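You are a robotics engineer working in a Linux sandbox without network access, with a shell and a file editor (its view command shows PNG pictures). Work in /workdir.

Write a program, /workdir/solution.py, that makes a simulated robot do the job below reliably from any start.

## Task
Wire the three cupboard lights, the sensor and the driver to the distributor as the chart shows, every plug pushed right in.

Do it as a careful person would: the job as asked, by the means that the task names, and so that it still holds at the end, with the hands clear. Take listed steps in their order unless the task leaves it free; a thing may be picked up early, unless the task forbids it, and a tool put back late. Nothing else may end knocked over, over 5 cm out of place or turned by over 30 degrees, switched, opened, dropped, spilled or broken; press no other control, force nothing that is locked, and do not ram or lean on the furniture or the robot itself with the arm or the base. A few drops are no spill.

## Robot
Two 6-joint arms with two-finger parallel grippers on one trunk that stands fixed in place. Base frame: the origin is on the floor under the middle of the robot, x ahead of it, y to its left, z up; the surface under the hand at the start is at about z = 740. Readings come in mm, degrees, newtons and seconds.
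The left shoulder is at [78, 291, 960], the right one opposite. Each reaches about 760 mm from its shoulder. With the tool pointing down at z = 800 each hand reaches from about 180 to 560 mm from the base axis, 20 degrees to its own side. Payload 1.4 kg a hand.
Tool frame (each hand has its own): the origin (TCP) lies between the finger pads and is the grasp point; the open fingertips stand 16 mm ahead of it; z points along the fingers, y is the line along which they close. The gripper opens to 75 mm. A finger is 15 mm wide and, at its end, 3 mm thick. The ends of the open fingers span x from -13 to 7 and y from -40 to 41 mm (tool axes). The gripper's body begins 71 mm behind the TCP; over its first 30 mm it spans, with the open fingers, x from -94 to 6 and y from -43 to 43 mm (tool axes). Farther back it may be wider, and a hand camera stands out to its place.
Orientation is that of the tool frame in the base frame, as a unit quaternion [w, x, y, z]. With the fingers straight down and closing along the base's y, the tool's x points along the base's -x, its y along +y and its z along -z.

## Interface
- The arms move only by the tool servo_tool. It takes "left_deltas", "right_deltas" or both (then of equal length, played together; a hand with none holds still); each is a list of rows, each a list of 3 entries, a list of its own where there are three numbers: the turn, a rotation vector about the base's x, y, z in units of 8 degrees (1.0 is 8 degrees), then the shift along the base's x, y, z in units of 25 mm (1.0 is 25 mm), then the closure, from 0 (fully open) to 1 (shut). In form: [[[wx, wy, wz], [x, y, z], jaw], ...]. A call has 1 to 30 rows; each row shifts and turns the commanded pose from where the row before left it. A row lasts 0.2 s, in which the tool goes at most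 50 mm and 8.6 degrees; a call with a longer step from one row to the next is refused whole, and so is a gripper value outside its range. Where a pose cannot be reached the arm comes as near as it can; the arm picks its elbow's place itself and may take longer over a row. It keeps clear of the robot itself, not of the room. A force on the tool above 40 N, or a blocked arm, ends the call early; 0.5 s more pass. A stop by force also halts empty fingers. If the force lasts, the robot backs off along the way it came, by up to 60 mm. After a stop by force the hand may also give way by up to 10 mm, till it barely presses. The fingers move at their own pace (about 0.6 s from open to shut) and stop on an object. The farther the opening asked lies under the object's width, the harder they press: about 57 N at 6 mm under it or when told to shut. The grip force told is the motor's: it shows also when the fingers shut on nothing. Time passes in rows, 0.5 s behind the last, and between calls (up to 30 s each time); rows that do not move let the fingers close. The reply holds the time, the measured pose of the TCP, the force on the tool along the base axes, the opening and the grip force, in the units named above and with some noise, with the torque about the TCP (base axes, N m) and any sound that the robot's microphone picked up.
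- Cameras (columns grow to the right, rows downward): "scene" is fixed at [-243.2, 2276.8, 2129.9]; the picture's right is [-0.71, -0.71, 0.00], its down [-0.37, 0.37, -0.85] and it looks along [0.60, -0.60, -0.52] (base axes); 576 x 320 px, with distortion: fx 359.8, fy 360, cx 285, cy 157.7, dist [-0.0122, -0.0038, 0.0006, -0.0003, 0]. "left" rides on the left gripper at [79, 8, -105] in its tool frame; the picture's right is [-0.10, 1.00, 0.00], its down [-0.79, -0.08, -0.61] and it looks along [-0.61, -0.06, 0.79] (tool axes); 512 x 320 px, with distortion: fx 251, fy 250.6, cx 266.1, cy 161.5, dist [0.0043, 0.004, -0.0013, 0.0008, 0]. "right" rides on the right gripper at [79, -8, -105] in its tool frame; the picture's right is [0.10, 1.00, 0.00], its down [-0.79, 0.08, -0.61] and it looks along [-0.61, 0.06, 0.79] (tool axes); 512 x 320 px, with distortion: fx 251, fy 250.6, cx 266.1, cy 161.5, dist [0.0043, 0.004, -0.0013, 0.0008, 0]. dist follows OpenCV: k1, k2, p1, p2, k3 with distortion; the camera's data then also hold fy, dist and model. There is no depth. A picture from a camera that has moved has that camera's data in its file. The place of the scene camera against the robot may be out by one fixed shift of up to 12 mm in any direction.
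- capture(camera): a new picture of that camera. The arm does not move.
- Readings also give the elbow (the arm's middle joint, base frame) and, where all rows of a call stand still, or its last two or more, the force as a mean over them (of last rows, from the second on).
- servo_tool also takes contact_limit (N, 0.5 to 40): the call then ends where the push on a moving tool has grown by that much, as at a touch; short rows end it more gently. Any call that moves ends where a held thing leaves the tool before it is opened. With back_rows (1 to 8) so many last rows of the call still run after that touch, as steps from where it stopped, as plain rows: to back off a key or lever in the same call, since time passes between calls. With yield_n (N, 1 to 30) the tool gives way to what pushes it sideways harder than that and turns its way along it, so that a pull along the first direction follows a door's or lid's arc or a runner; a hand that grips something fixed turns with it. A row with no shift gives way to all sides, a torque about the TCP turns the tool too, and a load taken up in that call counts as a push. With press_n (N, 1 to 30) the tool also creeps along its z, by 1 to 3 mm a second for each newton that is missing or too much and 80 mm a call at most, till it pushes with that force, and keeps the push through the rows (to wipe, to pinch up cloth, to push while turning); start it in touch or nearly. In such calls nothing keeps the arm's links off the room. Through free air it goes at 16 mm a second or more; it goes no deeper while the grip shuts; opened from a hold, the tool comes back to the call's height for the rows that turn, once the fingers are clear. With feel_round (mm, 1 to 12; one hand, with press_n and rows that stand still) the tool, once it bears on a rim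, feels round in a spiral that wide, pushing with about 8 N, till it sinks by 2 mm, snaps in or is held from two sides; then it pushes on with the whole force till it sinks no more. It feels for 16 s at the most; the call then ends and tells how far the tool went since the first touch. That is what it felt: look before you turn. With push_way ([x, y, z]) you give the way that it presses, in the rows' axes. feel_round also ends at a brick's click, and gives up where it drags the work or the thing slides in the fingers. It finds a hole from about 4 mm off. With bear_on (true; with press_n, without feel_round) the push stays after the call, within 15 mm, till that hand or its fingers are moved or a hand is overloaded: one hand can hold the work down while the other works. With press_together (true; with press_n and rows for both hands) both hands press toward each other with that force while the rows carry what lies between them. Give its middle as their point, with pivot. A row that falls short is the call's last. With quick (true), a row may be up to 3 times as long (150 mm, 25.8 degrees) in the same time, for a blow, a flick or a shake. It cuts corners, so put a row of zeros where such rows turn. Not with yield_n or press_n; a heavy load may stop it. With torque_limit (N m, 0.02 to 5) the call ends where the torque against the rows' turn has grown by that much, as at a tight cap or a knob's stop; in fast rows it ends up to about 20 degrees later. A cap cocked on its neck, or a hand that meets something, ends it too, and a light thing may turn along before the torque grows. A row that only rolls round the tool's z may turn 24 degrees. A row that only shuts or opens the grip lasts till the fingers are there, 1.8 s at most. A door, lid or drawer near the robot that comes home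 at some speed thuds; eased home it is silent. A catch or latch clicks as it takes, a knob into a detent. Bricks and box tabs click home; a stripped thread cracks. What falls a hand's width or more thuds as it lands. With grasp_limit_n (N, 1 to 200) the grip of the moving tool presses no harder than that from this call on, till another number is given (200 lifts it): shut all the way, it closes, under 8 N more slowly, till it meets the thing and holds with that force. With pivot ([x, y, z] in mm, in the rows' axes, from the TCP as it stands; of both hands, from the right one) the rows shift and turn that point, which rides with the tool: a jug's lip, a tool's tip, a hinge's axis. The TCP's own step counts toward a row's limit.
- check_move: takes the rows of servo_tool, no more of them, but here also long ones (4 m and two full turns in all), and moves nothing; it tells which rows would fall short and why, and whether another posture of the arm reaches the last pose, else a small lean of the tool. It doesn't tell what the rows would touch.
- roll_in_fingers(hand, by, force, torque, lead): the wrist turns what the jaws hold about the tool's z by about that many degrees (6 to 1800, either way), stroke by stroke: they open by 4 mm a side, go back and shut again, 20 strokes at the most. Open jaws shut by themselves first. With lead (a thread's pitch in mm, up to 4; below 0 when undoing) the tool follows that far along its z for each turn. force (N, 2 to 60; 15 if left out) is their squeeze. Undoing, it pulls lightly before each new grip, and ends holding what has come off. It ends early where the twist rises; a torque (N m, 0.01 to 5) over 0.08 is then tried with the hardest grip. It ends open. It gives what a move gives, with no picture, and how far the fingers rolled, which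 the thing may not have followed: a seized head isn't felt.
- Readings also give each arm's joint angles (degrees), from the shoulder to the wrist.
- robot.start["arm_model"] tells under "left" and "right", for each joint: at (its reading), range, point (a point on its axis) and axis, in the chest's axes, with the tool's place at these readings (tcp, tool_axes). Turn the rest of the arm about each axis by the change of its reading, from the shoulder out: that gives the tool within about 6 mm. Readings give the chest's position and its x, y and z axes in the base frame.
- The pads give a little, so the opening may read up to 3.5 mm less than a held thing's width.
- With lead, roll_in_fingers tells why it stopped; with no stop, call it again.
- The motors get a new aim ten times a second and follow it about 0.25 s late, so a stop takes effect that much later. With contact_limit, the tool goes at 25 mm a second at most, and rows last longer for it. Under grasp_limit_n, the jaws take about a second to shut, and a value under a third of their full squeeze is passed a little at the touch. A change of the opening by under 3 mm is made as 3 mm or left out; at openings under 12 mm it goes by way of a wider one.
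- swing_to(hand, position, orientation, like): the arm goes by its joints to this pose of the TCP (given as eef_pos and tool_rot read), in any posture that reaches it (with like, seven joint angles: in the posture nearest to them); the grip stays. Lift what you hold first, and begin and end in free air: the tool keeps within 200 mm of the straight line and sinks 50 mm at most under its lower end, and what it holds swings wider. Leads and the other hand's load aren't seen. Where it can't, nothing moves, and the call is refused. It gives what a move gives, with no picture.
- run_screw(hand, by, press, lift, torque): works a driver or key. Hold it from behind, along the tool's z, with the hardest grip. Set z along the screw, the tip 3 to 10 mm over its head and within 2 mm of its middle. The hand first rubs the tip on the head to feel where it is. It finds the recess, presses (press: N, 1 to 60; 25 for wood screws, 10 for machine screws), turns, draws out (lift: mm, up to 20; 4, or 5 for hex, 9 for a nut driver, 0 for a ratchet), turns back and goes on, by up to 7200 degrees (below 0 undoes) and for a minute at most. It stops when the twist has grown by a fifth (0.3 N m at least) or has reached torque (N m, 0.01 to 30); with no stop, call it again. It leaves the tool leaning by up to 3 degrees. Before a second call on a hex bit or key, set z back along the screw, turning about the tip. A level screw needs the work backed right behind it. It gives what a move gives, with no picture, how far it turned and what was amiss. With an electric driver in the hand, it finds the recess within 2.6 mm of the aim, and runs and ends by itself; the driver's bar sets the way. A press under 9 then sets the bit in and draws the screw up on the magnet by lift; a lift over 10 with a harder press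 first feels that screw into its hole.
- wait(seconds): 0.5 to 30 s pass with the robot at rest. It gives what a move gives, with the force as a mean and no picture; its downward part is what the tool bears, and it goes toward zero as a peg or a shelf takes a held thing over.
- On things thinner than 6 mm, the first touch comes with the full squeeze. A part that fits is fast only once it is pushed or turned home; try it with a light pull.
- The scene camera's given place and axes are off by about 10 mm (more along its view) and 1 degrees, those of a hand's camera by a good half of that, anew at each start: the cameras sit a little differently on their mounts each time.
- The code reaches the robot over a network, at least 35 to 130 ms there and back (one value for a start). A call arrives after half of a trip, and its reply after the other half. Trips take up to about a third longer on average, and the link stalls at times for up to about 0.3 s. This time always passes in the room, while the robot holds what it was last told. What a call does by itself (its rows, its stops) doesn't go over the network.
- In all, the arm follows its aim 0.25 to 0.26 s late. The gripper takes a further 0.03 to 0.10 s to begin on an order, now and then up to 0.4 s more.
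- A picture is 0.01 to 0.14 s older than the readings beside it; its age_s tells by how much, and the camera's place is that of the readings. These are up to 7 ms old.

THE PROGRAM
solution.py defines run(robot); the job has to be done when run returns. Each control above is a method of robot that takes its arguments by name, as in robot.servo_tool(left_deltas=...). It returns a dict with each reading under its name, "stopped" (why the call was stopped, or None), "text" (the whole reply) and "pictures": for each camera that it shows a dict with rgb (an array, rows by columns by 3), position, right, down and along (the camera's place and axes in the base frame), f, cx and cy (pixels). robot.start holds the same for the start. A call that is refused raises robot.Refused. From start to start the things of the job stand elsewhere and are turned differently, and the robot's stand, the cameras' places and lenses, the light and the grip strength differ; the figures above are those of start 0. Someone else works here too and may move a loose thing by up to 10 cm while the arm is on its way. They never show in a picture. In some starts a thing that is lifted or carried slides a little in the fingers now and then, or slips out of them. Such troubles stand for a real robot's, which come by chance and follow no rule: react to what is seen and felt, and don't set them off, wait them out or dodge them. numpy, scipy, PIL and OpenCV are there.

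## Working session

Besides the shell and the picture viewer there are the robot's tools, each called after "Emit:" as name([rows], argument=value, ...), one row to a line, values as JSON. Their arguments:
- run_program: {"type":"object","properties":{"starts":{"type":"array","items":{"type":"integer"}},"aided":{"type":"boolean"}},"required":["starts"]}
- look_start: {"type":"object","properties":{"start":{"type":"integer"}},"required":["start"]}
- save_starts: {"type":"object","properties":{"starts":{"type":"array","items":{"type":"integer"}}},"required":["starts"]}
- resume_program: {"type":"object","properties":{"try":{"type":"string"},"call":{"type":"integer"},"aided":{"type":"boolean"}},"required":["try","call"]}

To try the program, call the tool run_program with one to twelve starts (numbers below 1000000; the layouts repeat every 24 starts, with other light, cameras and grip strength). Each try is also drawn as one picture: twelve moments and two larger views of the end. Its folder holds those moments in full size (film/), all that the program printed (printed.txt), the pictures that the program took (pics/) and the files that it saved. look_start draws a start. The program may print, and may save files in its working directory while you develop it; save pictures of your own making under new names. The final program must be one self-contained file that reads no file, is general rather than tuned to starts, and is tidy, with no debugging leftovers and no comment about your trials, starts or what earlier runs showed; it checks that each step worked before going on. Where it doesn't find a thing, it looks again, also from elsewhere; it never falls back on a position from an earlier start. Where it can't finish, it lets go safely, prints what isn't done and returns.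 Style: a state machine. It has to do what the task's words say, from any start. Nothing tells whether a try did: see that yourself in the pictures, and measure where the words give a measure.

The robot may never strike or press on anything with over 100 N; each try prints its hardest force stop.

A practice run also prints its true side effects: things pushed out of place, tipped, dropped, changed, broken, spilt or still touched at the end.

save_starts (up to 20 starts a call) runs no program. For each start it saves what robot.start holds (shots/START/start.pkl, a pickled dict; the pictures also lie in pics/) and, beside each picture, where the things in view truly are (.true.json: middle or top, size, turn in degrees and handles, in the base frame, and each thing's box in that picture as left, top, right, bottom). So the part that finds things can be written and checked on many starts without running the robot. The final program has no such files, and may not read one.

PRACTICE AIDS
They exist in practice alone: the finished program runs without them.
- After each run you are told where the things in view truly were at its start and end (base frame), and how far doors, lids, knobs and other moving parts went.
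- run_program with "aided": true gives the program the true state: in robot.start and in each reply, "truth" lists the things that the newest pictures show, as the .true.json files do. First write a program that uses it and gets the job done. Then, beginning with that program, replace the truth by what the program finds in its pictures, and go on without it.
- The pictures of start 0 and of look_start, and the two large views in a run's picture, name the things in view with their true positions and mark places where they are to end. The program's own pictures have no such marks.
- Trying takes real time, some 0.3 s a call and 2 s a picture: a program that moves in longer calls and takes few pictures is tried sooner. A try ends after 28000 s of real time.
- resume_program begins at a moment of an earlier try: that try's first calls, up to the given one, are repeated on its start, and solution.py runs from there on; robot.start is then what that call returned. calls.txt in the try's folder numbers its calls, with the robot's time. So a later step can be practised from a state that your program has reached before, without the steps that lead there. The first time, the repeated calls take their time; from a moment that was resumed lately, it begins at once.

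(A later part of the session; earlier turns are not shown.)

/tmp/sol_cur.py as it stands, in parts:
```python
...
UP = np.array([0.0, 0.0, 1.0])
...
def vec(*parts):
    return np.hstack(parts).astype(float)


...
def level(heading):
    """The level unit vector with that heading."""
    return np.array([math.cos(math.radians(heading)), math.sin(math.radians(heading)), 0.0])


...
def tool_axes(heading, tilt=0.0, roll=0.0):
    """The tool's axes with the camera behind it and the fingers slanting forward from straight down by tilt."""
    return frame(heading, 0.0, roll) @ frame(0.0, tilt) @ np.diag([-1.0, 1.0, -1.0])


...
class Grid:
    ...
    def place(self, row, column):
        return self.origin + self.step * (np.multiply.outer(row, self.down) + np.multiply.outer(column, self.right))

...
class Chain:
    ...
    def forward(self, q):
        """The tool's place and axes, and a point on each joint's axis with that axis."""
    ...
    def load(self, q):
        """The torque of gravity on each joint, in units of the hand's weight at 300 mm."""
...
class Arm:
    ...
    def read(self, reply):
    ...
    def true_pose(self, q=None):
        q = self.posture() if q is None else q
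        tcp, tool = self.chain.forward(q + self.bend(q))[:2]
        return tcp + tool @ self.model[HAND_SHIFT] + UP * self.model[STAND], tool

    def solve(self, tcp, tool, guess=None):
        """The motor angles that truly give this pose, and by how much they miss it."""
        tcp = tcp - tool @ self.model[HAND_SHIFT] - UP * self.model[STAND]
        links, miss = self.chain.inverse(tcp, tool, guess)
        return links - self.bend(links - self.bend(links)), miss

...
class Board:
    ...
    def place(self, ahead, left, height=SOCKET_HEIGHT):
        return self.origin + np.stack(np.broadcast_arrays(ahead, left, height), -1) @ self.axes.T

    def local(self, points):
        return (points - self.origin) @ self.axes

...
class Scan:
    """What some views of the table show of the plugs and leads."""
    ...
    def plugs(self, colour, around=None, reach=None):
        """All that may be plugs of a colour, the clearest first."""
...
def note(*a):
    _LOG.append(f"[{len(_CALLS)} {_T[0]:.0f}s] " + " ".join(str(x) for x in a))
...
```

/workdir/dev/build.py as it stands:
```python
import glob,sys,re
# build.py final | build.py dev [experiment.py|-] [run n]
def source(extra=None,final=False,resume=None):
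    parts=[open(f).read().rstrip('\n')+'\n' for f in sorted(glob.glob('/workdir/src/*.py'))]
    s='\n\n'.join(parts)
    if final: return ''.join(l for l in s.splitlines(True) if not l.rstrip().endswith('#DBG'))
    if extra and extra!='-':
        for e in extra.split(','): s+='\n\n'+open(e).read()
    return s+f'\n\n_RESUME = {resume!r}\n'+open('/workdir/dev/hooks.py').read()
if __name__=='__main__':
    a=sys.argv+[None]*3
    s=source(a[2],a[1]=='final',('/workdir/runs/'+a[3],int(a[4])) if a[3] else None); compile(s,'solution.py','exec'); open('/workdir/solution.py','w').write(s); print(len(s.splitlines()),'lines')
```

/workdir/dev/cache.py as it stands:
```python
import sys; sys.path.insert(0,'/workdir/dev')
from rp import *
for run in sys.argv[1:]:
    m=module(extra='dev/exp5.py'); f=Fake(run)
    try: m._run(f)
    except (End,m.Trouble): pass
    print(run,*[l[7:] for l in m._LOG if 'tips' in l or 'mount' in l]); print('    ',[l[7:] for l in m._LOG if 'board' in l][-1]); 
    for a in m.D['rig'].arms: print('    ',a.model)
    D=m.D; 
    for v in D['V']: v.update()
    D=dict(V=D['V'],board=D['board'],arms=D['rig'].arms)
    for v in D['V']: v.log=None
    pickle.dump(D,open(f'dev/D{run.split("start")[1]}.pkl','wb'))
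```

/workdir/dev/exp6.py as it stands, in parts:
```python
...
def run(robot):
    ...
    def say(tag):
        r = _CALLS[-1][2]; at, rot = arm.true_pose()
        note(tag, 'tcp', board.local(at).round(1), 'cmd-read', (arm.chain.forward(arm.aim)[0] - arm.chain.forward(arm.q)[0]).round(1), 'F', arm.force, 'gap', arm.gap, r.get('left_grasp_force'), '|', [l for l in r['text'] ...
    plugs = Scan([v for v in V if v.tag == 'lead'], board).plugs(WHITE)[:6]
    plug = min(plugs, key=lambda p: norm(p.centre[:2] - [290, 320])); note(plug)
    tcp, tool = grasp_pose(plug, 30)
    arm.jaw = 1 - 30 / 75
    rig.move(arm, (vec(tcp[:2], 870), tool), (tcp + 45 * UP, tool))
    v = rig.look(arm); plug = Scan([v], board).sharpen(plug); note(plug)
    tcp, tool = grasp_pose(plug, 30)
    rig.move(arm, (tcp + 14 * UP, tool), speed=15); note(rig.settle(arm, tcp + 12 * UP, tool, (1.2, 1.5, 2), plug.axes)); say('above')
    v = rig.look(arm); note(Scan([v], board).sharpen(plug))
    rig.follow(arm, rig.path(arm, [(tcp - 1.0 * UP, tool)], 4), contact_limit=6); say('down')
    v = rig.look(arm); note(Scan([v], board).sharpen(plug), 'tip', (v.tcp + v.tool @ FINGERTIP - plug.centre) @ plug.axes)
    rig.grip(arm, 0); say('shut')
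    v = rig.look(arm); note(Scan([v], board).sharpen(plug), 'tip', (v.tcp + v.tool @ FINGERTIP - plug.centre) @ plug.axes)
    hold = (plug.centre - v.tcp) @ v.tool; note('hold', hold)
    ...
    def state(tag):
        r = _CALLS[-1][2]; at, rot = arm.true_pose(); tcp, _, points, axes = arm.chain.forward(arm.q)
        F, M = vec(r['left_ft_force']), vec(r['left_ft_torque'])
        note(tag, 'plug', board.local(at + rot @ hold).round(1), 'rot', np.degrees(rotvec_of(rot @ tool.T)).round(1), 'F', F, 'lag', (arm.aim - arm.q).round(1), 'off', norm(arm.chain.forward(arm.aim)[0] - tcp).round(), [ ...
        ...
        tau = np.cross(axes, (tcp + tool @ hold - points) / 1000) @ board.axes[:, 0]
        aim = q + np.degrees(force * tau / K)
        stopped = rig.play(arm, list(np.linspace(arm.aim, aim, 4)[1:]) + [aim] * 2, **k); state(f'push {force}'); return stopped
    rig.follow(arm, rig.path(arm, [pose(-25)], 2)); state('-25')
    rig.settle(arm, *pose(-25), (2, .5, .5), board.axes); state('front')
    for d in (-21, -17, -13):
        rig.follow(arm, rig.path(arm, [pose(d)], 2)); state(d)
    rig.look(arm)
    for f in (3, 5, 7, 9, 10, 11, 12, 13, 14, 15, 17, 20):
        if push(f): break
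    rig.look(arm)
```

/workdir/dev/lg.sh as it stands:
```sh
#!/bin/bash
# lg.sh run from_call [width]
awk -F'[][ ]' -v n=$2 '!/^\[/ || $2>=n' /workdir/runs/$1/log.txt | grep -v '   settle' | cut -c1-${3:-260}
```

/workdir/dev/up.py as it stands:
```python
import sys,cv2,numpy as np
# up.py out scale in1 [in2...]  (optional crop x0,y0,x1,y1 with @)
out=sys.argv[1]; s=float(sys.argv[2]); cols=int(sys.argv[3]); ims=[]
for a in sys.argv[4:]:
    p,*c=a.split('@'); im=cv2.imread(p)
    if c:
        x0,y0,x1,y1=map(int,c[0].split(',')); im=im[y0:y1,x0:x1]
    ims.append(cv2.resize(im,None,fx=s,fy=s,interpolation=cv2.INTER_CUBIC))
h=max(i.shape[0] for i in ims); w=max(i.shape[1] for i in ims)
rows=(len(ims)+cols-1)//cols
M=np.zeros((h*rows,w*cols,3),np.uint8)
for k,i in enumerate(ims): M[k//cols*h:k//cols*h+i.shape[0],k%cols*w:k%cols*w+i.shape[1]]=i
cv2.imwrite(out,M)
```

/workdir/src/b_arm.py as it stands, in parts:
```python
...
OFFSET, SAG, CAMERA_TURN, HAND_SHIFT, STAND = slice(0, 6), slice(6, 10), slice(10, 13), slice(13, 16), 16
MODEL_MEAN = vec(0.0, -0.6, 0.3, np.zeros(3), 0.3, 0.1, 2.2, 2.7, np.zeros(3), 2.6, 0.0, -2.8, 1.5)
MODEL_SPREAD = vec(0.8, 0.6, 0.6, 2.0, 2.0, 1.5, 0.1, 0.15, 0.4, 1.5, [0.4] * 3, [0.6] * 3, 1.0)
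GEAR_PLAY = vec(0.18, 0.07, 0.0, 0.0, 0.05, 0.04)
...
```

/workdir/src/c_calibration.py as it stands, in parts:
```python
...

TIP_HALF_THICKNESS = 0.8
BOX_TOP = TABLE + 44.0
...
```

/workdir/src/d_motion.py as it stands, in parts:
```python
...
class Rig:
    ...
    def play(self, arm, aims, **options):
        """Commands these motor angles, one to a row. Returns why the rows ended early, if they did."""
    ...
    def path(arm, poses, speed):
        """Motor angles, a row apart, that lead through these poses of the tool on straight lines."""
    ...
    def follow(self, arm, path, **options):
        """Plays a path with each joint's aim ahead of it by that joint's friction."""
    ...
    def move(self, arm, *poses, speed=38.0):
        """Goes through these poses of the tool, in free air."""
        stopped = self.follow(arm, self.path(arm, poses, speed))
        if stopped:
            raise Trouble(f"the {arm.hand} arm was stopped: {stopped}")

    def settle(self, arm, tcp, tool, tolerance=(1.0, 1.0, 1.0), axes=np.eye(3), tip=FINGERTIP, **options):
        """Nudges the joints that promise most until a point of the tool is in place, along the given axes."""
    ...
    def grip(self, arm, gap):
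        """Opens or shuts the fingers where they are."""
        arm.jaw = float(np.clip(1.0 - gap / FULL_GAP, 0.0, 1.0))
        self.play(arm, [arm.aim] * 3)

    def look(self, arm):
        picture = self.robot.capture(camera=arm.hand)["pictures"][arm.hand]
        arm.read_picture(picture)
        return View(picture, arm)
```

```bash
cd /workdir
python3 - <<'E'
s=open('dev/exp6.py').read()
s=s.replace("for f in (3, 5, 7, 9, 10, 11, 12, 13, 14, 15, 17, 20):","for f in (3, 5, 7, 9, 10, 11, 12, 13, 14, 15, *range(16, 30)):")
s=s[:s.rindex("    rig.look(arm)")]
s+='''
    def aim_for(force):
        at, rot = arm.true_pose()
        q = arm.solve(at + rot @ hold - tool @ hold, tool, arm.q)[0]
        tcp, _, points, axes = arm.chain.forward(q)
        tau = np.cross(axes, (tcp + tool @ hold - points) / 1000) @ board.axes[:, 0]
        return q + np.degrees(force * tau / K)
    rig.play(arm, list(np.linspace(arm.aim, aim_for(22), 23)[1:])); note(_CALLS[-1][2]['stopped']); state('ramp22')
    rig.play(arm, list(np.linspace(arm.aim, aim_for(8), 7)[1:])); state('ramp8')
    for k in range(2):
        rig.play(arm, [arm.aim] * 20, press_n=30, push_way=board.axes[:, 0].tolist()); state('press30')
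'''
open('dev/exp6.py','w').write(s)
E
python3 dev/build.py dev dev/exp5.py,dev/exp6.py 012_start0 133
```

```text
1131 lines
```

Emit:
resume_program(try="012_start0", call=133)

```text
start 0: the program ran to its end; ended at 249 s after 6 calls; force stops 0; side effects: light white a is still touched; picture: runs/013_start0/film.png
truly, at the start (base frame, mm): white lead middle [280.0, 91.0, 742.0]; white plug middle [305.0, 326.0, 746.0], turned -90.0 degrees; white plug middle [257.0, -144.0, 746.0], turned 74.0 degrees; white lead middle [370.0, 23.0, 742.0]; white plug middle [360.0, 259.0, 746.0], turned -43.0 degrees; white plug middle [378.0, -213.0, 746.0], turned 49.0 degrees; white lead middle [387.0, 132.0, 742.0]; white plug middle [361.0, 367.0, 746.0], turned -106.0 degrees; white plug middle [412.0, -103.0, 746.0], turned 77.0 degrees; black lead middle [470.0, 166.0, 743.0]; black plug middle [469.0, 319.0, 746.0], turned -112.0 degrees; black plug middle [469.0, 12.0, 746.0], turned 101.0 degrees; red lead middle [401.0, -192.0, 747.0]; red plug middle [294.0, -222.0, 746.0], turned -170.0 degrees
truly, at the end (base frame, mm): white lead middle [327.0, 167.0, 751.0]; white plug middle [468.0, 325.0, 773.0], turned -173.0 degrees; white lead middle [370.0, 23.0, 742.0]; white plug middle [378.0, -213.0, 746.0], turned 49.0 degrees; white plug middle [412.0, -103.0, 746.0], turned 77.0 degrees; black lead middle [470.0, 166.0, 743.0]; black plug middle [469.0, 319.0, 746.0], turned -112.0 degrees; red lead middle [401.0, -192.0, 747.0]; red plug middle [294.0, -222.0, 746.0], turned -170.0 degrees; wiring chart middle [725.0, 297.0, 872.0], turned -95.0 degrees; blue rag middle [38.0, -629.0, 843.0], its own corners [[142.0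, -509.0, 843.0], [-75.0, -523.0, 844.0], [-63.0, -742.0, 843.0], [155.0, -729.0, 844.0]], 100% lying open; flow meter middle [895.0, 350.0, 786.0], turned 90.0 degrees; flow meter middle [895.0, 410.0, 786.0], turned 90.0 degrees
```

```bash
cd /workdir && R=$(ls runs | tail -1); dev/lg.sh $R 133 230
```

```text
[133 212s] push 15 plug [ -9.5 297.3 770.9] rot [-0.3 -0.2  0.3] F [-24.9  -0.2   6.2] lag [  0.3  -1.9  -4.6 -20.2  -0.9  -0.2] off 138.0 []
[134 230s] push 16 plug [ -9.2 297.3 771.1] rot [-0.4 -0.   0.3] F [-26.1  -0.8   6.6] lag [  0.3  -2.1  -4.8 -21.9  -0.9  -0.2] off 147.0 []
[135 232s]   stopped: stopped in row 5 (left hand): the arm was blocked; the commanded pose is now the measured one
[135 232s] push 17 plug [-14.3 297.  769.9] rot [-0.3  1.3  0.2] F [ 0.8  0.  -6.2] lag [0. 0. 0. 0. 0. 0.] off 0.0 []
[136 237s]   stopped: stopped in row 22 (left hand): the arm was blocked; the commanded pose is now the measured one
[136 237s] stopped in row 22 (left hand): the arm was blocked; the commanded pose is now the measured one
[136 237s] ramp22 plug [-14.2 296.8 770. ] rot [-0.2  1.   0.2] F [-0.2 -0.1 -5.1] lag [0. 0. 0. 0. 0. 0.] off 0.0 []
[137 239s] ramp8 plug [-11.7 296.8 770.2] rot [-0.3  0.1  0.2] F [-7.5 -0.1  3.4] lag [  0.2  -1.4  -1.5 -11.6  -0.4  -0.2] off 71.0 []
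[138 244s]   stopped: stopped in row 20 (left hand): the arm was blocked; the commanded pose is now the measured one
[138 244s] press30 plug [-15.1 296.7 770.6] rot [-0.6 16.4  0. ] F [-1.1 -0.8 -3. ] lag [0. 0. 0. 0. 0. 0.] off 0.0 []
[139 249s] press30 plug [-13.4 294.6 770.3] rot [-0.5 32.2  0.6] F [-19.3   0.2   6.2] lag [ -0.5 -14.4  25.2 -26.7  -1.   -1. ] off 5.0 []
[139 249s] cpu 17.331980204
```

```bash
cd /workdir
P=runs/009_start0/pics; C=@225,95,305,185; python3 dev/up.py view/a.png 4 5 $P/123_left.png$C $P/125_left.png$C $P/127_left.png$C $P/129_left.png$C $P/132_left.png$C $P/134_left.png$C $P/136_left.png$C $P/141_left.png$C $(ls runs/012_start0/pics/*_left.png | sed "s/\$/$C/") ; python3 - <<'E'
import cv2,numpy as np
a=cv2.imread('/workdir/view/a.png'); cv2.imwrite('/workdir/view/a.png',np.uint8(255*(a/255.)**0.6))
E
```

```text
(no output)
```

View /workdir/view/a.png

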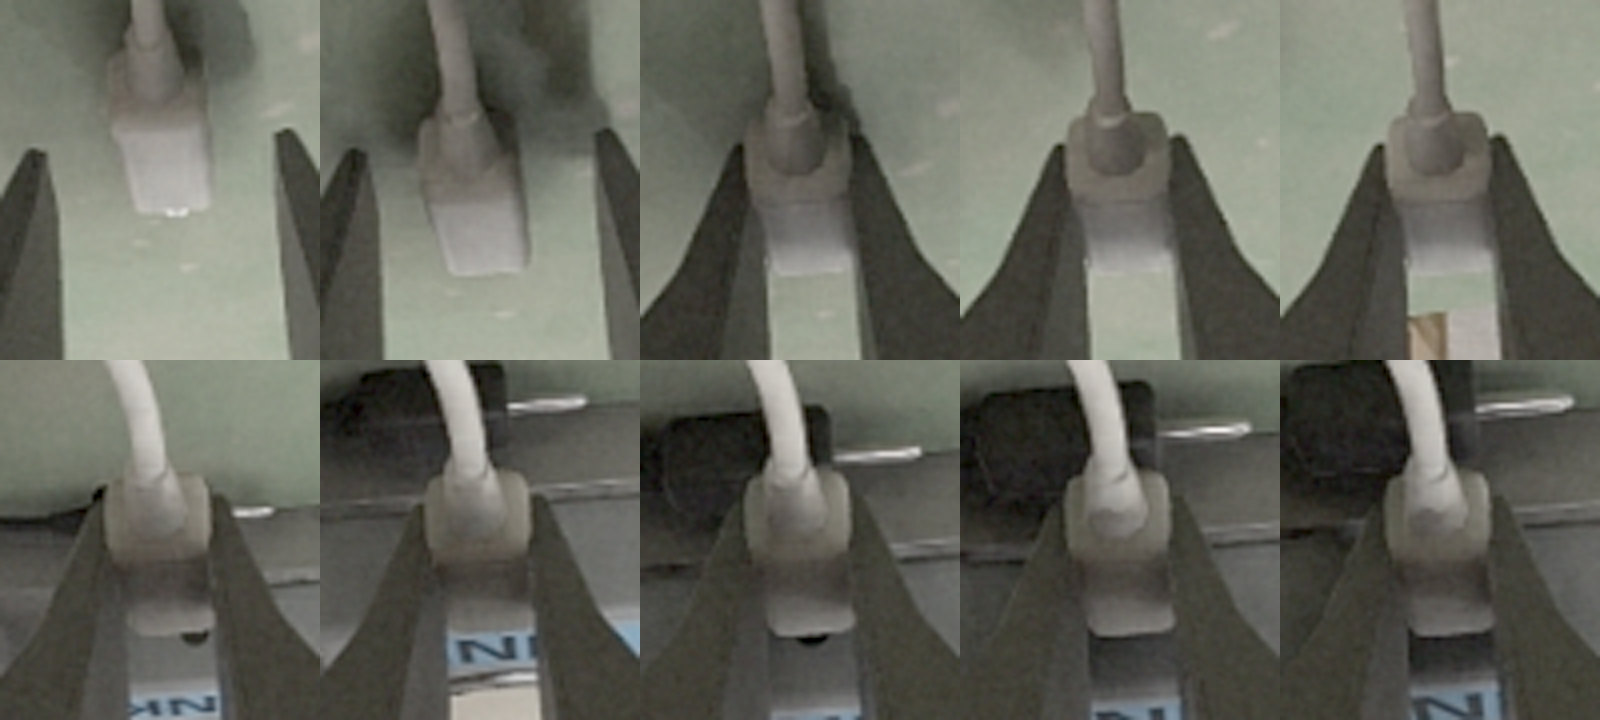

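```bash
cd /workdir && cat > dev/an3.py <<'E'
import json,glob,numpy as np
for s in range(24):
    T={}
    for f in glob.glob(f'/workdir/shots/{s}/pics/*.true.json'):
        for t in json.load(open(f))['things']: T[(t['name'],tuple(t['centre']))]=t
    red=[t for k,t in T.items() if k[0]=='red lead']
    if not red: print(s,'no red'); continue
    c=np.array(red[0]['corners']); a=c[c[:,2]>769]; a=a[a[:,0].argmax()] if len(a) else None
    if a is None or s==11: print(s,'?'); continue
    x0=min((482,532),key=lambda x:abs(x-a[0])); y0=min((29,-21,-71),key=lambda y:abs(y-145-a[1]))
    out=[]
    for k,t in sorted(T.items()):
        if 'plug' in k[0]: out.append(f"{k[0][0]}({k[1][0]-x0:.0f},{k[1][1]-y0:.0f}{'' if k[1][2]<747 else ',z%.0f t%d'%(k[1][2],t['tilt'])})")
    print(s,x0,y0,' '.join(out))
E
python3 dev/an3.py
cat > dev/exp7.py <<'E'
_survey = run
def run(robot):
    _survey(robot)
    rig, board, V = D['rig'], D['board'], D['V']; arm = rig.arms[0]
    def say(tag):
        at, rot = arm.true_pose(); note(tag, 'tip', board.local(at + rot @ [0.5, 0, 16]).round(1), 'F', arm.force, 'gap', arm.gap, 'lag', (arm.aim - arm.q).round(1))
    scan = Scan([v for v in V if v.tag == 'lead'], board)
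    right, left = sorted(scan.plugs(BLACK)[:2], key=lambda p: p.centre[1]); note(right, board.local(right.centre), left, board.local(left.centre))
    out = -board.axes[:, 0]
    def go(tip, tool, speed, off=(0.5, 0, 16)): rig.follow(arm, rig.path(arm, [(tip - tool @ off, tool)], speed))
    # press and drag
    tool = tool_axes(board.heading - 90, 0, 15); arm.jaw = 1.0
    go(right.centre + 110 * UP, tool, 35); go(right.centre + 40 * UP, tool, 20); rig.look(arm)
    go(right.centre + 11 * UP, tool, 8); rig.settle(arm, right.centre + 11 * UP - tool @ [0.5, 0, 16], tool, (1, 2, 2), board.axes); say('over')
    go(right.centre + 2 * UP, tool, 3); say('press'); rig.look(arm)
    go(right.centre + 2 * UP + 45 * out, tool, 4); say('dragged'); rig.look(arm)
    go(right.centre + 50 * UP + 45 * out, tool, 12); rig.look(arm)
    # wedge
    tool = tool_axes(board.heading + 90, 0, -14); arm.jaw = 1 - 22 / 75; l = board.local(left.centre)[1]; off = (0.5, -13.5, 16)
    go(right.centre + 120 * UP + 45 * out, arm.true_pose()[1], 30)
    go(board.place(-8, l, 860), tool, 35, off); go(board.place(-8, l, 780), tool, 20, off); rig.look(arm)
    go(board.place(-7, l, 755.5), tool, 6, off); rig.settle(arm, board.place(-7, l, 755.5) - tool @ off, tool, (1, 2, 1), board.axes); say('beside')
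    go(board.place(-1, l, 755.5), tool, 2, off); say('touch'); rig.look(arm)
    go(board.place(-3, l, 746), tool, 2, off); say('down'); rig.look(arm)
    rig.grip(arm, 0); say('shut'); rig.look(arm)
    go(board.place(-20, l, 765), tool, 5, off); say('lift'); rig.look(arm)
    tool = tool_axes(board.heading + 70, 0, 0)
    go(board.place(-55, l - 10, 760), tool, 10); go(board.place(-55, l - 10, 743), tool, 4); rig.grip(arm, 24)
    go(board.place(-55, l - 10, 830), tool, 15); rig.look(arm)
    rig.move(arm, (vec(230, 430, 1000), tool_axes(30)))
    # red
    arm = rig.arms[1]; red = scan.plugs(RED)[0]; note(red); arm.jaw = 1 - 26 / 75
    tool = tool_axes(red.heading - 180, 0)
    go(red.centre + 110 * UP, tool, 35); go(red.centre + 15 * UP, tool, 20); go(red.centre - 4 * UP, tool, 5); say('red down'); rig.grip(arm, 0); say('shut')
    go(red.centre + 15 * UP, tool, 6)
    d = -70; goal = red.centre - 130 * level(red.heading) + 122 * level(red.heading + d / 2); tool = tool_axes(red.heading - 180 + d, 0); note('goal', goal, red.heading + d)
    go(goal + 15 * UP, tool, 10); go(goal - 4 * UP, tool, 5); say('laid'); rig.look(arm); rig.grip(arm, 26); rig.look(arm)
    go(goal + 90 * UP, tool, 15); v = rig.look(arm); note(Scan([v], board).plugs(RED, goal, 60)[:1])
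    rig.move(arm, (vec(330, -150, 950), tool_axes(0))); rig.look(arm)
E
python3 dev/build.py dev dev/exp5.py,dev/exp7.py 008_start0 96
```

```text
0 482 29 b(-13,-17) b(-13,290) r(-188,-251) w(-225,-173) w(-177,297) w(-122,230) w(-121,338) w(-104,-242) w(-70,-132)
1 482 29 b(-80,195) b(-58,-108) r(-177,-255) w(-216,-178) w(-178,-122) w(-169,348) w(-127,270) w(-103,-146) w(-41,323)
2 482 -71 b(-92,241,z747 t89) b(-11,-53) r(-132,-228) w(-175,-67) w(-140,335) w(-122,-133) w(-109,-61) w(-89,395) w(-24,404)
3 482 29 b(-25,270) b(-10,-37) r(-170,-252) w(-207,-131) w(-179,340) w(-159,-122) w(-142,350) w(-111,352) w(-109,-121)
4 532 -21 b(-79,-133) b(-72,162) r(-165,-226) w(-214,308) w(-199,-165) w(-133,272) w(-86,-228) w(-25,-186) w(-21,238)
5 482 29 b(-40,259) b(-36,-48) r(-152,-274) w(-209,-164) w(-171,307) w(-144,-87) w(-91,250) w(-84,-221) w(-33,373)
6 482 29 b(-75,-143) b(-11,157) r(-131,-283) w(-175,-98,z747 t90) w(-128,-184) w(-116,-113) w(-116,357) w(-38,349)
7 482 29 b(-13,218) b(-9,-89) r(-152,-235) w(-221,248) w(-219,-225) w(-199,-160) w(-159,311) w(-89,-173) w(-14,293)
8 482 29 b(-64,307) b(-17,4) r(-167,-228) w(-217,367) w(-171,344) w(-167,-103) w(-99,-218) w(-93,-122) w(-10,243)
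9 482 -21 b(-34,267) b(-28,-41) r(-149,-221) w(-210,-239) w(-188,386) w(-147,-83,z747 t88) w(-124,-56) w(-110,223) w(-12,402)
10 482 -21 b(-44,-92) b(-11,214,z747 t89) r(-144,-275) w(-200,-126) w(-180,346) w(-157,-164) w(-131,308) w(-36,424) w(-9,-47)
11 ?
12 482 29 b(-40,227) b(-14,-79) r(-123,-259) w(-208,-162) w(-172,405) w(-167,-66) w(-149,304) w(-84,-99) w(-78,373)
13 482 29 b(-37,254) b(-28,-53) r(-158,-270) w(-206,-136) w(-196,336) w(-143,-70) w(-27,388) w(-25,-226) w(-15,246)
14 482 29 b(-91,198,z747 t90) b(-12,-97) r(-161,-236) w(-176,241) w(-143,332) w(-132,-94,z747 t89) w(-81,-222) w(-76,-134) w(-13,361)
15 482 -21 b(-56,-75) b(-36,231) r(-141,-216) w(-201,-150) w(-172,-60) w(-156,320,z750 t92) w(-154,412) w(-116,326) w(-97,-147)
16 482 29 b(-106,-19) b(-70,285) r(-134,-229) w(-212,331) w(-186,-140) w(-109,274) w(-16,-185) w(-14,-71) w(-6,402)
17 482 29 b(-62,195) b(-14,-109) r(-164,-270) w(-218,254) w(-178,-97) w(-156,307) w(-146,-164) w(-103,-201) w(-56,358)
18 482 29 b(-56,-76) b(-32,230) r(-121,-240) w(-200,-157) w(-155,-72) w(-146,399) w(-139,310) w(-71,-140) w(-34,331)
19 482 29 b(-68,231) b(-36,-75) r(-137,-277) w(-212,-232) w(-193,241) w(-185,339) w(-147,336) w(-125,-130) w(-73,-131)
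20 482 29 b(-22,-65) b(-15,242) r(-163,-223) w(-150,-65) w(-146,407) w(-133,299) w(-76,-130) w(-16,334) w(-14,-154)
21 482 29 b(-68,147) b(-15,-155) r(-138,-281) w(-224,-128) w(-181,342) w(-177,-165) w(-148,306) w(-104,-220) w(-101,252)
22 482 29 b(-47,-34) b(-10,271) r(-126,-249) w(-209,-144) w(-168,-177) w(-128,294) w(-97,285) w(-96,-188)
23 482 29 b(-79,-81) b(-52,222) r(-192,-249) w(-172,-117) w(-168,355) w(-93,263) w(-50,346) w(-30,-205) w(-16,-125)
1105 lines
```

Emit:
resume_program(try="008_start0", call=96)

```text
start 0: the program ran to its end; ended at 207 s after 36 calls; force stops 0; side effects: light red plug is still touched; picture: runs/014_start0/film.png
truly, at the start (base frame, mm): white lead middle [280.0, 91.0, 742.0]; white plug middle [305.0, 326.0, 746.0], turned -90.0 degrees; white plug middle [257.0, -144.0, 746.0], turned 74.0 degrees; white lead middle [370.0, 23.0, 742.0]; white plug middle [360.0, 259.0, 746.0], turned -43.0 degrees; white plug middle [378.0, -213.0, 746.0], turned 49.0 degrees; white lead middle [387.0, 132.0, 742.0]; white plug middle [361.0, 367.0, 746.0], turned -106.0 degrees; white plug middle [412.0, -103.0, 746.0], turned 77.0 degrees; black lead middle [470.0, 166.0, 743.0]; black plug middle [469.0, 319.0, 746.0], turned -112.0 degrees; black plug middle [469.0, 12.0, 746.0], turned 101.0 degrees; red lead middle [401.0, -192.0, 747.0]; red plug middle [294.0, -222.0, 746.0], turned -170.0 degrees
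truly, at the end (base frame, mm): white lead middle [280.0, 91.0, 742.0]; white plug middle [305.0, 326.0, 746.0], turned -90.0 degrees; white plug middle [257.0, -144.0, 746.0], turned 74.0 degrees; white lead middle [370.0, 23.0, 742.0]; white plug middle [360.0, 259.0, 746.0], turned -43.0 degrees; white plug middle [378.0, -213.0, 746.0], turned 49.0 degrees; white lead middle [387.0, 132.0, 742.0]; white plug middle [361.0, 367.0, 746.0], turned -106.0 degrees; white plug middle [412.0, -103.0, 746.0], turned 77.0 degrees; black lead middle [431.0, 162.0, 743.0]; black plug middle [426.0, 312.0, 746.0], turned -97.0 degrees; red lead middle [401.0, -192.0, 752.0]; red plug middle [294.0, -224.0, 763.0], turned 11.0 degrees; manifold leaflet middle [709.0, -160.0, 873.0], turned 90.0 degrees
 15 * UP, tool, 10); go(goal - 4 * UP, tool, 5); say('laid'); rig.look(arm); rig.grip(arm, 26); rig.look(arm)
    ~~^^^^^^^^^^^^^^^^^^^^^^^^^^
  File "solution.py", line 1018, in go
    def go(tip, tool, speed, off=(0.5, 0, 16)): rig.follow(arm, rig.path(arm, [(tip - tool @ off, tool)], speed))
                                                                ~~~~~~~~^^^^^^^^^^^^^^^^^^^^^^^^^^^^^^^^^^^^^^^^
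  File "solution.py", line 600, in path
    raise Trouble(f"the {arm.hand} hand cannot reach {np.round(tcp).tolist()}")
<run_path>.Trouble: the right hand cannot reach [343.0, -194.0, 778.0]
```

```bash
cd /workdir && R=$(ls runs | tail -1); dev/lg.sh $R 96 200; python3 dev/up.py view/a.png 0.9 4 $(ls runs/$R/pics/*t.png)
```

```text
[96 136s] <black [454.5   6.6 746.5] h-89 f1.65> [-13.   -14.01 746.5 ] <black [458.4 309.6 746.5] h90 f1.89> [-13.   288.97 746.5 ]
[101 159s] over tip [-13.8 -14.2 756.5] F [-1.1  0.9  1.1] gap 0.0 lag [ 0.1  0.7  0.3 -0.2 -0.2 -0.3]
[102 160s] press tip [-12.5 -14.5 755.9] F [ 0.2 -1.8  3.8] gap 0.0 lag [ 0.1  1.3  0.6 -1.   0.3  0.2]
[104 164s] dragged tip [-56.5 -10.  744.5] F [ 4.2 -3.2 -1. ] gap 0.0 lag [ 0.3 -0.9  0.1  0.1 -0.1  0.5]
[113 179s] beside tip [-20.  290.3 752.9] F [ 1.1  0.1 -0.1] gap 22.0 lag [ 0.1  0.4  0.2 -0.1  0.2  0.1]
[114 181s] touch tip [-15.3 289.1 752.3] F [-3.5 -0.7  0.8] gap 22.0 lag [-0.2  0.8 -0.8  0.5 -0.6 -0.4]
[116 183s] down tip [-15.5 288.5 745.8] F [-0.8 -0.7  4.2] gap 22.0 lag [-0.3  1.   0.6 -0.8 -0.6 -0.4]
[118 184s] shut tip [-13.3 288.2 746.5] F [-0.2 -0.1  3.3] gap 12.4 lag [-0.3  1.   0.6 -0.3 -0.3 -0.3]
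[120 187s] lift tip [-34.2 287.9 759.2] F [ 2.9 -0.1 -1.3] gap 12.0 lag [-0.2 -0.8  0.2  1.  -0.4 -0.5]
[127 197s] <red [ 275.3 -228.7  746.5] h140 f2.16>
[130 204s] red down tip [-190.2 -251.9  745.1] F [-1.  -0.9  6.9] gap 26.0 lag [-0.1  1.1  0.6 -1.1 -0.   0.1]
[131 205s] shut tip [-190.2 -252.2  745.1] F [-0.9  0.9  5.6] gap 12.0 lag [-0.1  1.1  0.5 -1.1 -0.   0.2]
[132 207s] goal [ 343.04 -193.84  746.5 ] 70.5
[132 207s] Traceback (most recent call last):
  File "solution.py", line 1101, in run
    _run(rec)
    ~~~~^^^^^
  File "solution.py", line 1045, in run
    go(goal + 15 * UP, tool, 10); go(goal - 4 * UP, tool, 5); say('laid'); rig.look(arm); rig.grip(arm, 26); rig.look(arm)
    ~~^^^^^^^^^^^^^^^^^^^^^^^^^^
  File "solution.py", line 1018, in go
    def go(tip, tool, speed, off=(0.5, 0, 16)): rig.follow(arm, rig.path(arm, [(tip - tool @ off, tool)], speed))
                                                                ~~~~~~~~^^^^^^^^^^^^^^^^^^^^^^^^^^^^^^^^^^^^^^^^
  File "solution.py", line 600, in path
    raise Trouble(f"the {arm.hand} hand cannot reach {np.round(tcp).tolist()}")
<run_path>.Trouble: the right hand cannot reach [343.0, -194.0, 778.0]

[132 207s] cpu 15.836241191
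```

View /workdir/view/a.png

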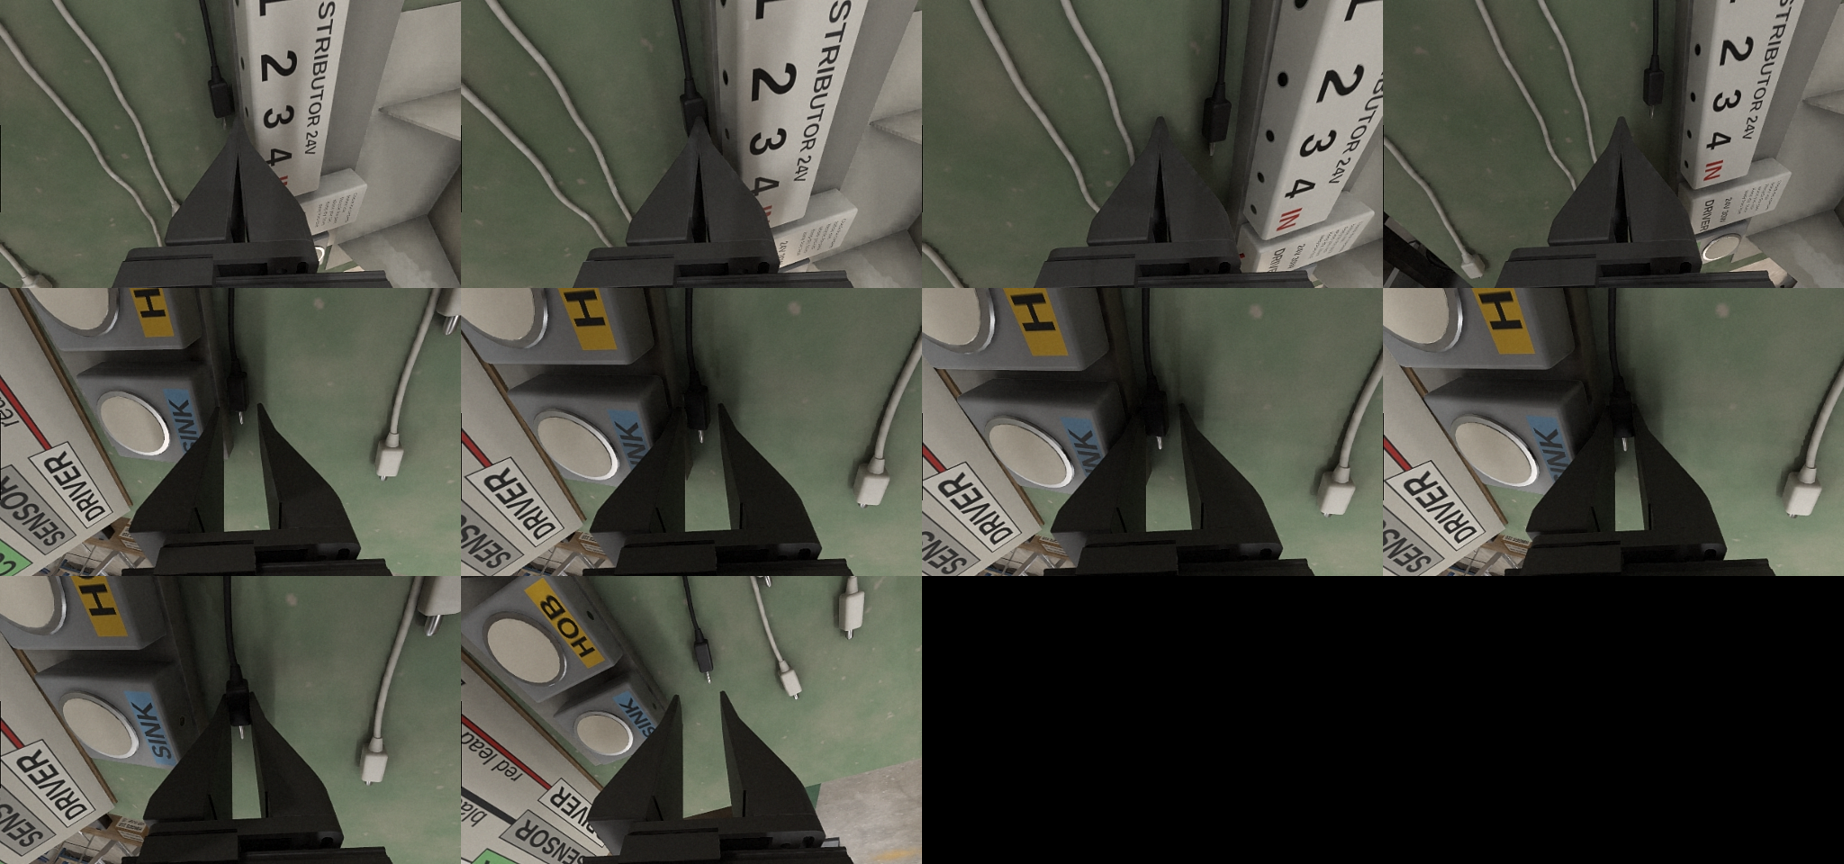

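```bash
cd /workdir
sed -i 's/^TIP_HALF_THICKNESS = 0.8/TIP_HALF_THICKNESS = 1.8/' src/c_calibration.py
sed -i 's/np.zeros(3), 2.6, 0.0, -2.8, 1.5)/np.zeros(6), 1.5)/; s/\[0.4\] \* 3, \[0.6\] \* 3, 1.0)/[0.4] * 3, [3.0] * 3, 1.0)/' src/b_arm.py; grep -n MODEL_ src/b_arm.py | head -3
python3 dev/cache.py runs/008_start{0,2,4,5,8,9,13,14,20} | cut -c1-250 | grep -v board
```

```text
8:MODEL_MEAN = vec(0.0, -0.6, 0.3, np.zeros(3), 0.3, 0.1, 2.2, 2.7, np.zeros(6), 1.5)
9:MODEL_SPREAD = vec(0.8, 0.6, 0.6, 2.0, 2.0, 1.5, 0.1, 0.15, 0.4, 1.5, [0.4] * 3, [3.0] * 3, 1.0)
78:        self.model = MODEL_MEAN.copy()
diverged at 91 capture servo_tool
runs/008_start0 tips [[192.0, 134.8], [339.2, 123.2]] [-4.64  0.88  4.04] [np.float64(0.23), np.float64(0.23)] mount True tips [[194.9, 129.8], [334.8, 142.0]] [1.35 1.23 1.09] [np.float64(0.08), np.float64(0.08)] mount True
     [ 0.55 -0.52  0.19  1.9  -0.49  1.1   0.27  0.05  2.2   4.49 -0.12  0.47 -0.07  1.67 -0.78  0.01  1.4 ]
     [-0.38 -0.32  0.15  3.76  1.87  0.62  0.23 -0.02  2.22  3.35 -0.22 -0.08  0.07  1.56 -0.71 -0.98  0.18]
diverged at 96 capture servo_tool
runs/008_start2 tips [[214.1, 147.2], [342.1, 136.5]] [12.26 -6.82 -8.66] [np.float64(0.07), np.float64(0.07)] mount True tips [[199.3, 123.8], [340.8, 137.8]] [-1.2  -2.53  1.37] [np.float64(0.58), np.float64(0.58)] mount True
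     [ 0.29 -1.03 -0.01 -3.83 -1.43 -2.23  0.34  0.18  2.03  3.31  0.07 -0.12  0.12  1.3   1.49 -0.59  1.78]
     [-1.03 -0.98 -0.05 -2.03 -0.92 -0.49  0.34  0.18  2.13  3.48  0.02 -0.05 -0.04  0.5   0.93 -1.03  0.55]
diverged at 89 capture servo_tool
runs/008_start4 tips [[185.1, 132.0], [329.1, 121.0]] [-5.2   5.15  1.29] [np.float64(0.4), np.float64(0.4)] mount True tips [[192.1, 125.5], [335.0, 136.2]] [-3.23  2.4   2.15] [np.float64(0.33), np.float64(0.33)] mount True
     [-0.37 -1.25  0.26  0.12 -1.23  1.44  0.35  0.38  2.26  4.64  0.21 -0.21 -0.13  1.39 -0.27 -0.71  0.47]
     [-0.72 -1.08  0.19  0.94 -0.28  4.72  0.31  0.29  2.09  3.64 -0.31  0.78  0.38  2.27 -1.6  -0.61  0.54]
diverged at 92 capture servo_tool
runs/008_start5 tips [[188.1, 132.5], [336.6, 119.8]] [-7.14  2.09  4.71] [np.float64(0.01), np.float64(0.01)] mount True tips [[191.6, 125.5], [346.1, 137.5]] [-8.17 -0.73 11.5 ] [np.float64(0.24), np.float64(0.24)] mount True
     [ 0.94 -0.81  0.18 -2.14 -1.46  4.14  0.28  0.04  2.03  3.26 -0.03  0.31 -0.29  1.5  -0.22 -0.83  1.76]
     [-1.6  -0.93  0.67  1.01  0.44 -0.92  0.34  0.14  1.83  1.88 -0.13 -0.32 -0.01  1.41 -0.77 -2.79  0.88]
diverged at 95 capture servo_tool
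runs/008_start8 tips [[188.2, 148.0], [336.1, 136.5]] [0.57 2.77 9.41] [np.float64(0.14), np.float64(0.14)] mount True tips [[188.2, 128.5], [337.1, 140.8]] [-3.34  2.99  7.95] [np.float64(0.1), np.float64(0.1)] mount True
     [-0.3  -0.64  0.16  1.07  1.82 -0.55  0.23  0.12  2.08  4.06  0.14  0.24  0.03  0.07 -0.11 -0.09  0.82]
     [ 0.5  -0.63  0.01 -1.18 -1.38  0.77  0.26  0.01  1.99  3.08 -0.34  0.58  0.08  1.31 -1.25 -0.72  1.08]
diverged at 89 capture servo_tool
runs/008_start9 tips [[200.6, 132.8], [337.7, 121.5]] [-0.69 -1.24 -4.73] [np.float64(0.11), np.float64(0.11)] mount True tips [[208.5, 130.5], [348.5, 143.2]] [ 0.22 -7.54  2.43] [np.float64(0.28), np.float64(0.28)] mount True
     [-0.95 -1.03  0.41  0.73 -0.12  5.99  0.43  0.25  2.23  4.17  0.36 -0.16 -0.43  1.05 -0.34 -0.45  1.64]
     [ 0.89 -1.51  1.34 -2.46  1.49  2.6   0.47  0.26  1.56  2.49 -0.1   0.63  0.2   1.3   0.5  -3.39  2.23]
diverged at 89 capture servo_tool
runs/008_start13 tips [[186.5, 136.5], [340.4, 123.8]] [-7.29  0.37  9.68] [np.float64(0.13), np.float64(0.13)] mount True tips [[191.8, 125.2], [335.3, 136.8]] [-2.01  2.92  2.85] [np.float64(0.13), np.float64(0.13)] mount True
     [ 0.42 -0.74  0.15 -3.6  -1.48  2.32  0.31  0.12  1.7   2.86 -0.69  0.29 -0.18  0.84  0.27 -1.11  3.17]
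     [-0.75 -0.6   0.68 -2.25  0.84 -3.65  0.35  0.06  1.75  3.66  0.03 -0.48 -0.23  0.9  -1.48 -2.53  3.5 ]
diverged at 91 capture servo_tool
runs/008_start14 tips [[203.9, 143.0], [340.1, 130.0]] [ 4.99 -3.24 -2.44] [np.float64(0.51), np.float64(0.51)] mount True tips [[183.4, 126.2], [325.0, 139.8]] [0.17 7.4  1.81] [np.float64(0.39), np.float64(0.39)] mount True
     [-1.15 -0.32  0.37  3.37  1.95 -2.84  0.26 -0.05  2.2   4.16 -0.71 -0.59  0.2   0.44 -0.83 -0.06  1.12]
     [ 2.29 -0.38  0.18 -1.5   1.08 -1.12  0.23 -0.12  1.78  3.14 -0.05 -0.21 -0.06  1.34 -0.09 -1.38  3.03]
diverged at 89 capture servo_tool
runs/008_start20 tips [[198.6, 139.5], [348.4, 127.0]] [-4.65 -4.25  7.6 ] [np.float64(0.01), np.float64(0.01)] mount True tips [[193.6, 128.5], [336.9, 139.8]] [-0.63 -0.73  4.16] [np.float64(0.27), np.float64(0.27)] mount True
     [-0.89 -1.09  0.82 -0.16 -0.2   0.36  0.26  0.12  2.02  4.04  0.21  0.38 -0.04  1.45  0.26 -0.82  1.08]
     [ 0.3  -1.14  0.54 -1.44 -1.37 -0.35  0.38  0.13  2.1   3.25 -0.01 -0.52 -0.01  0.01  0.97 -0.98  1.14]
```

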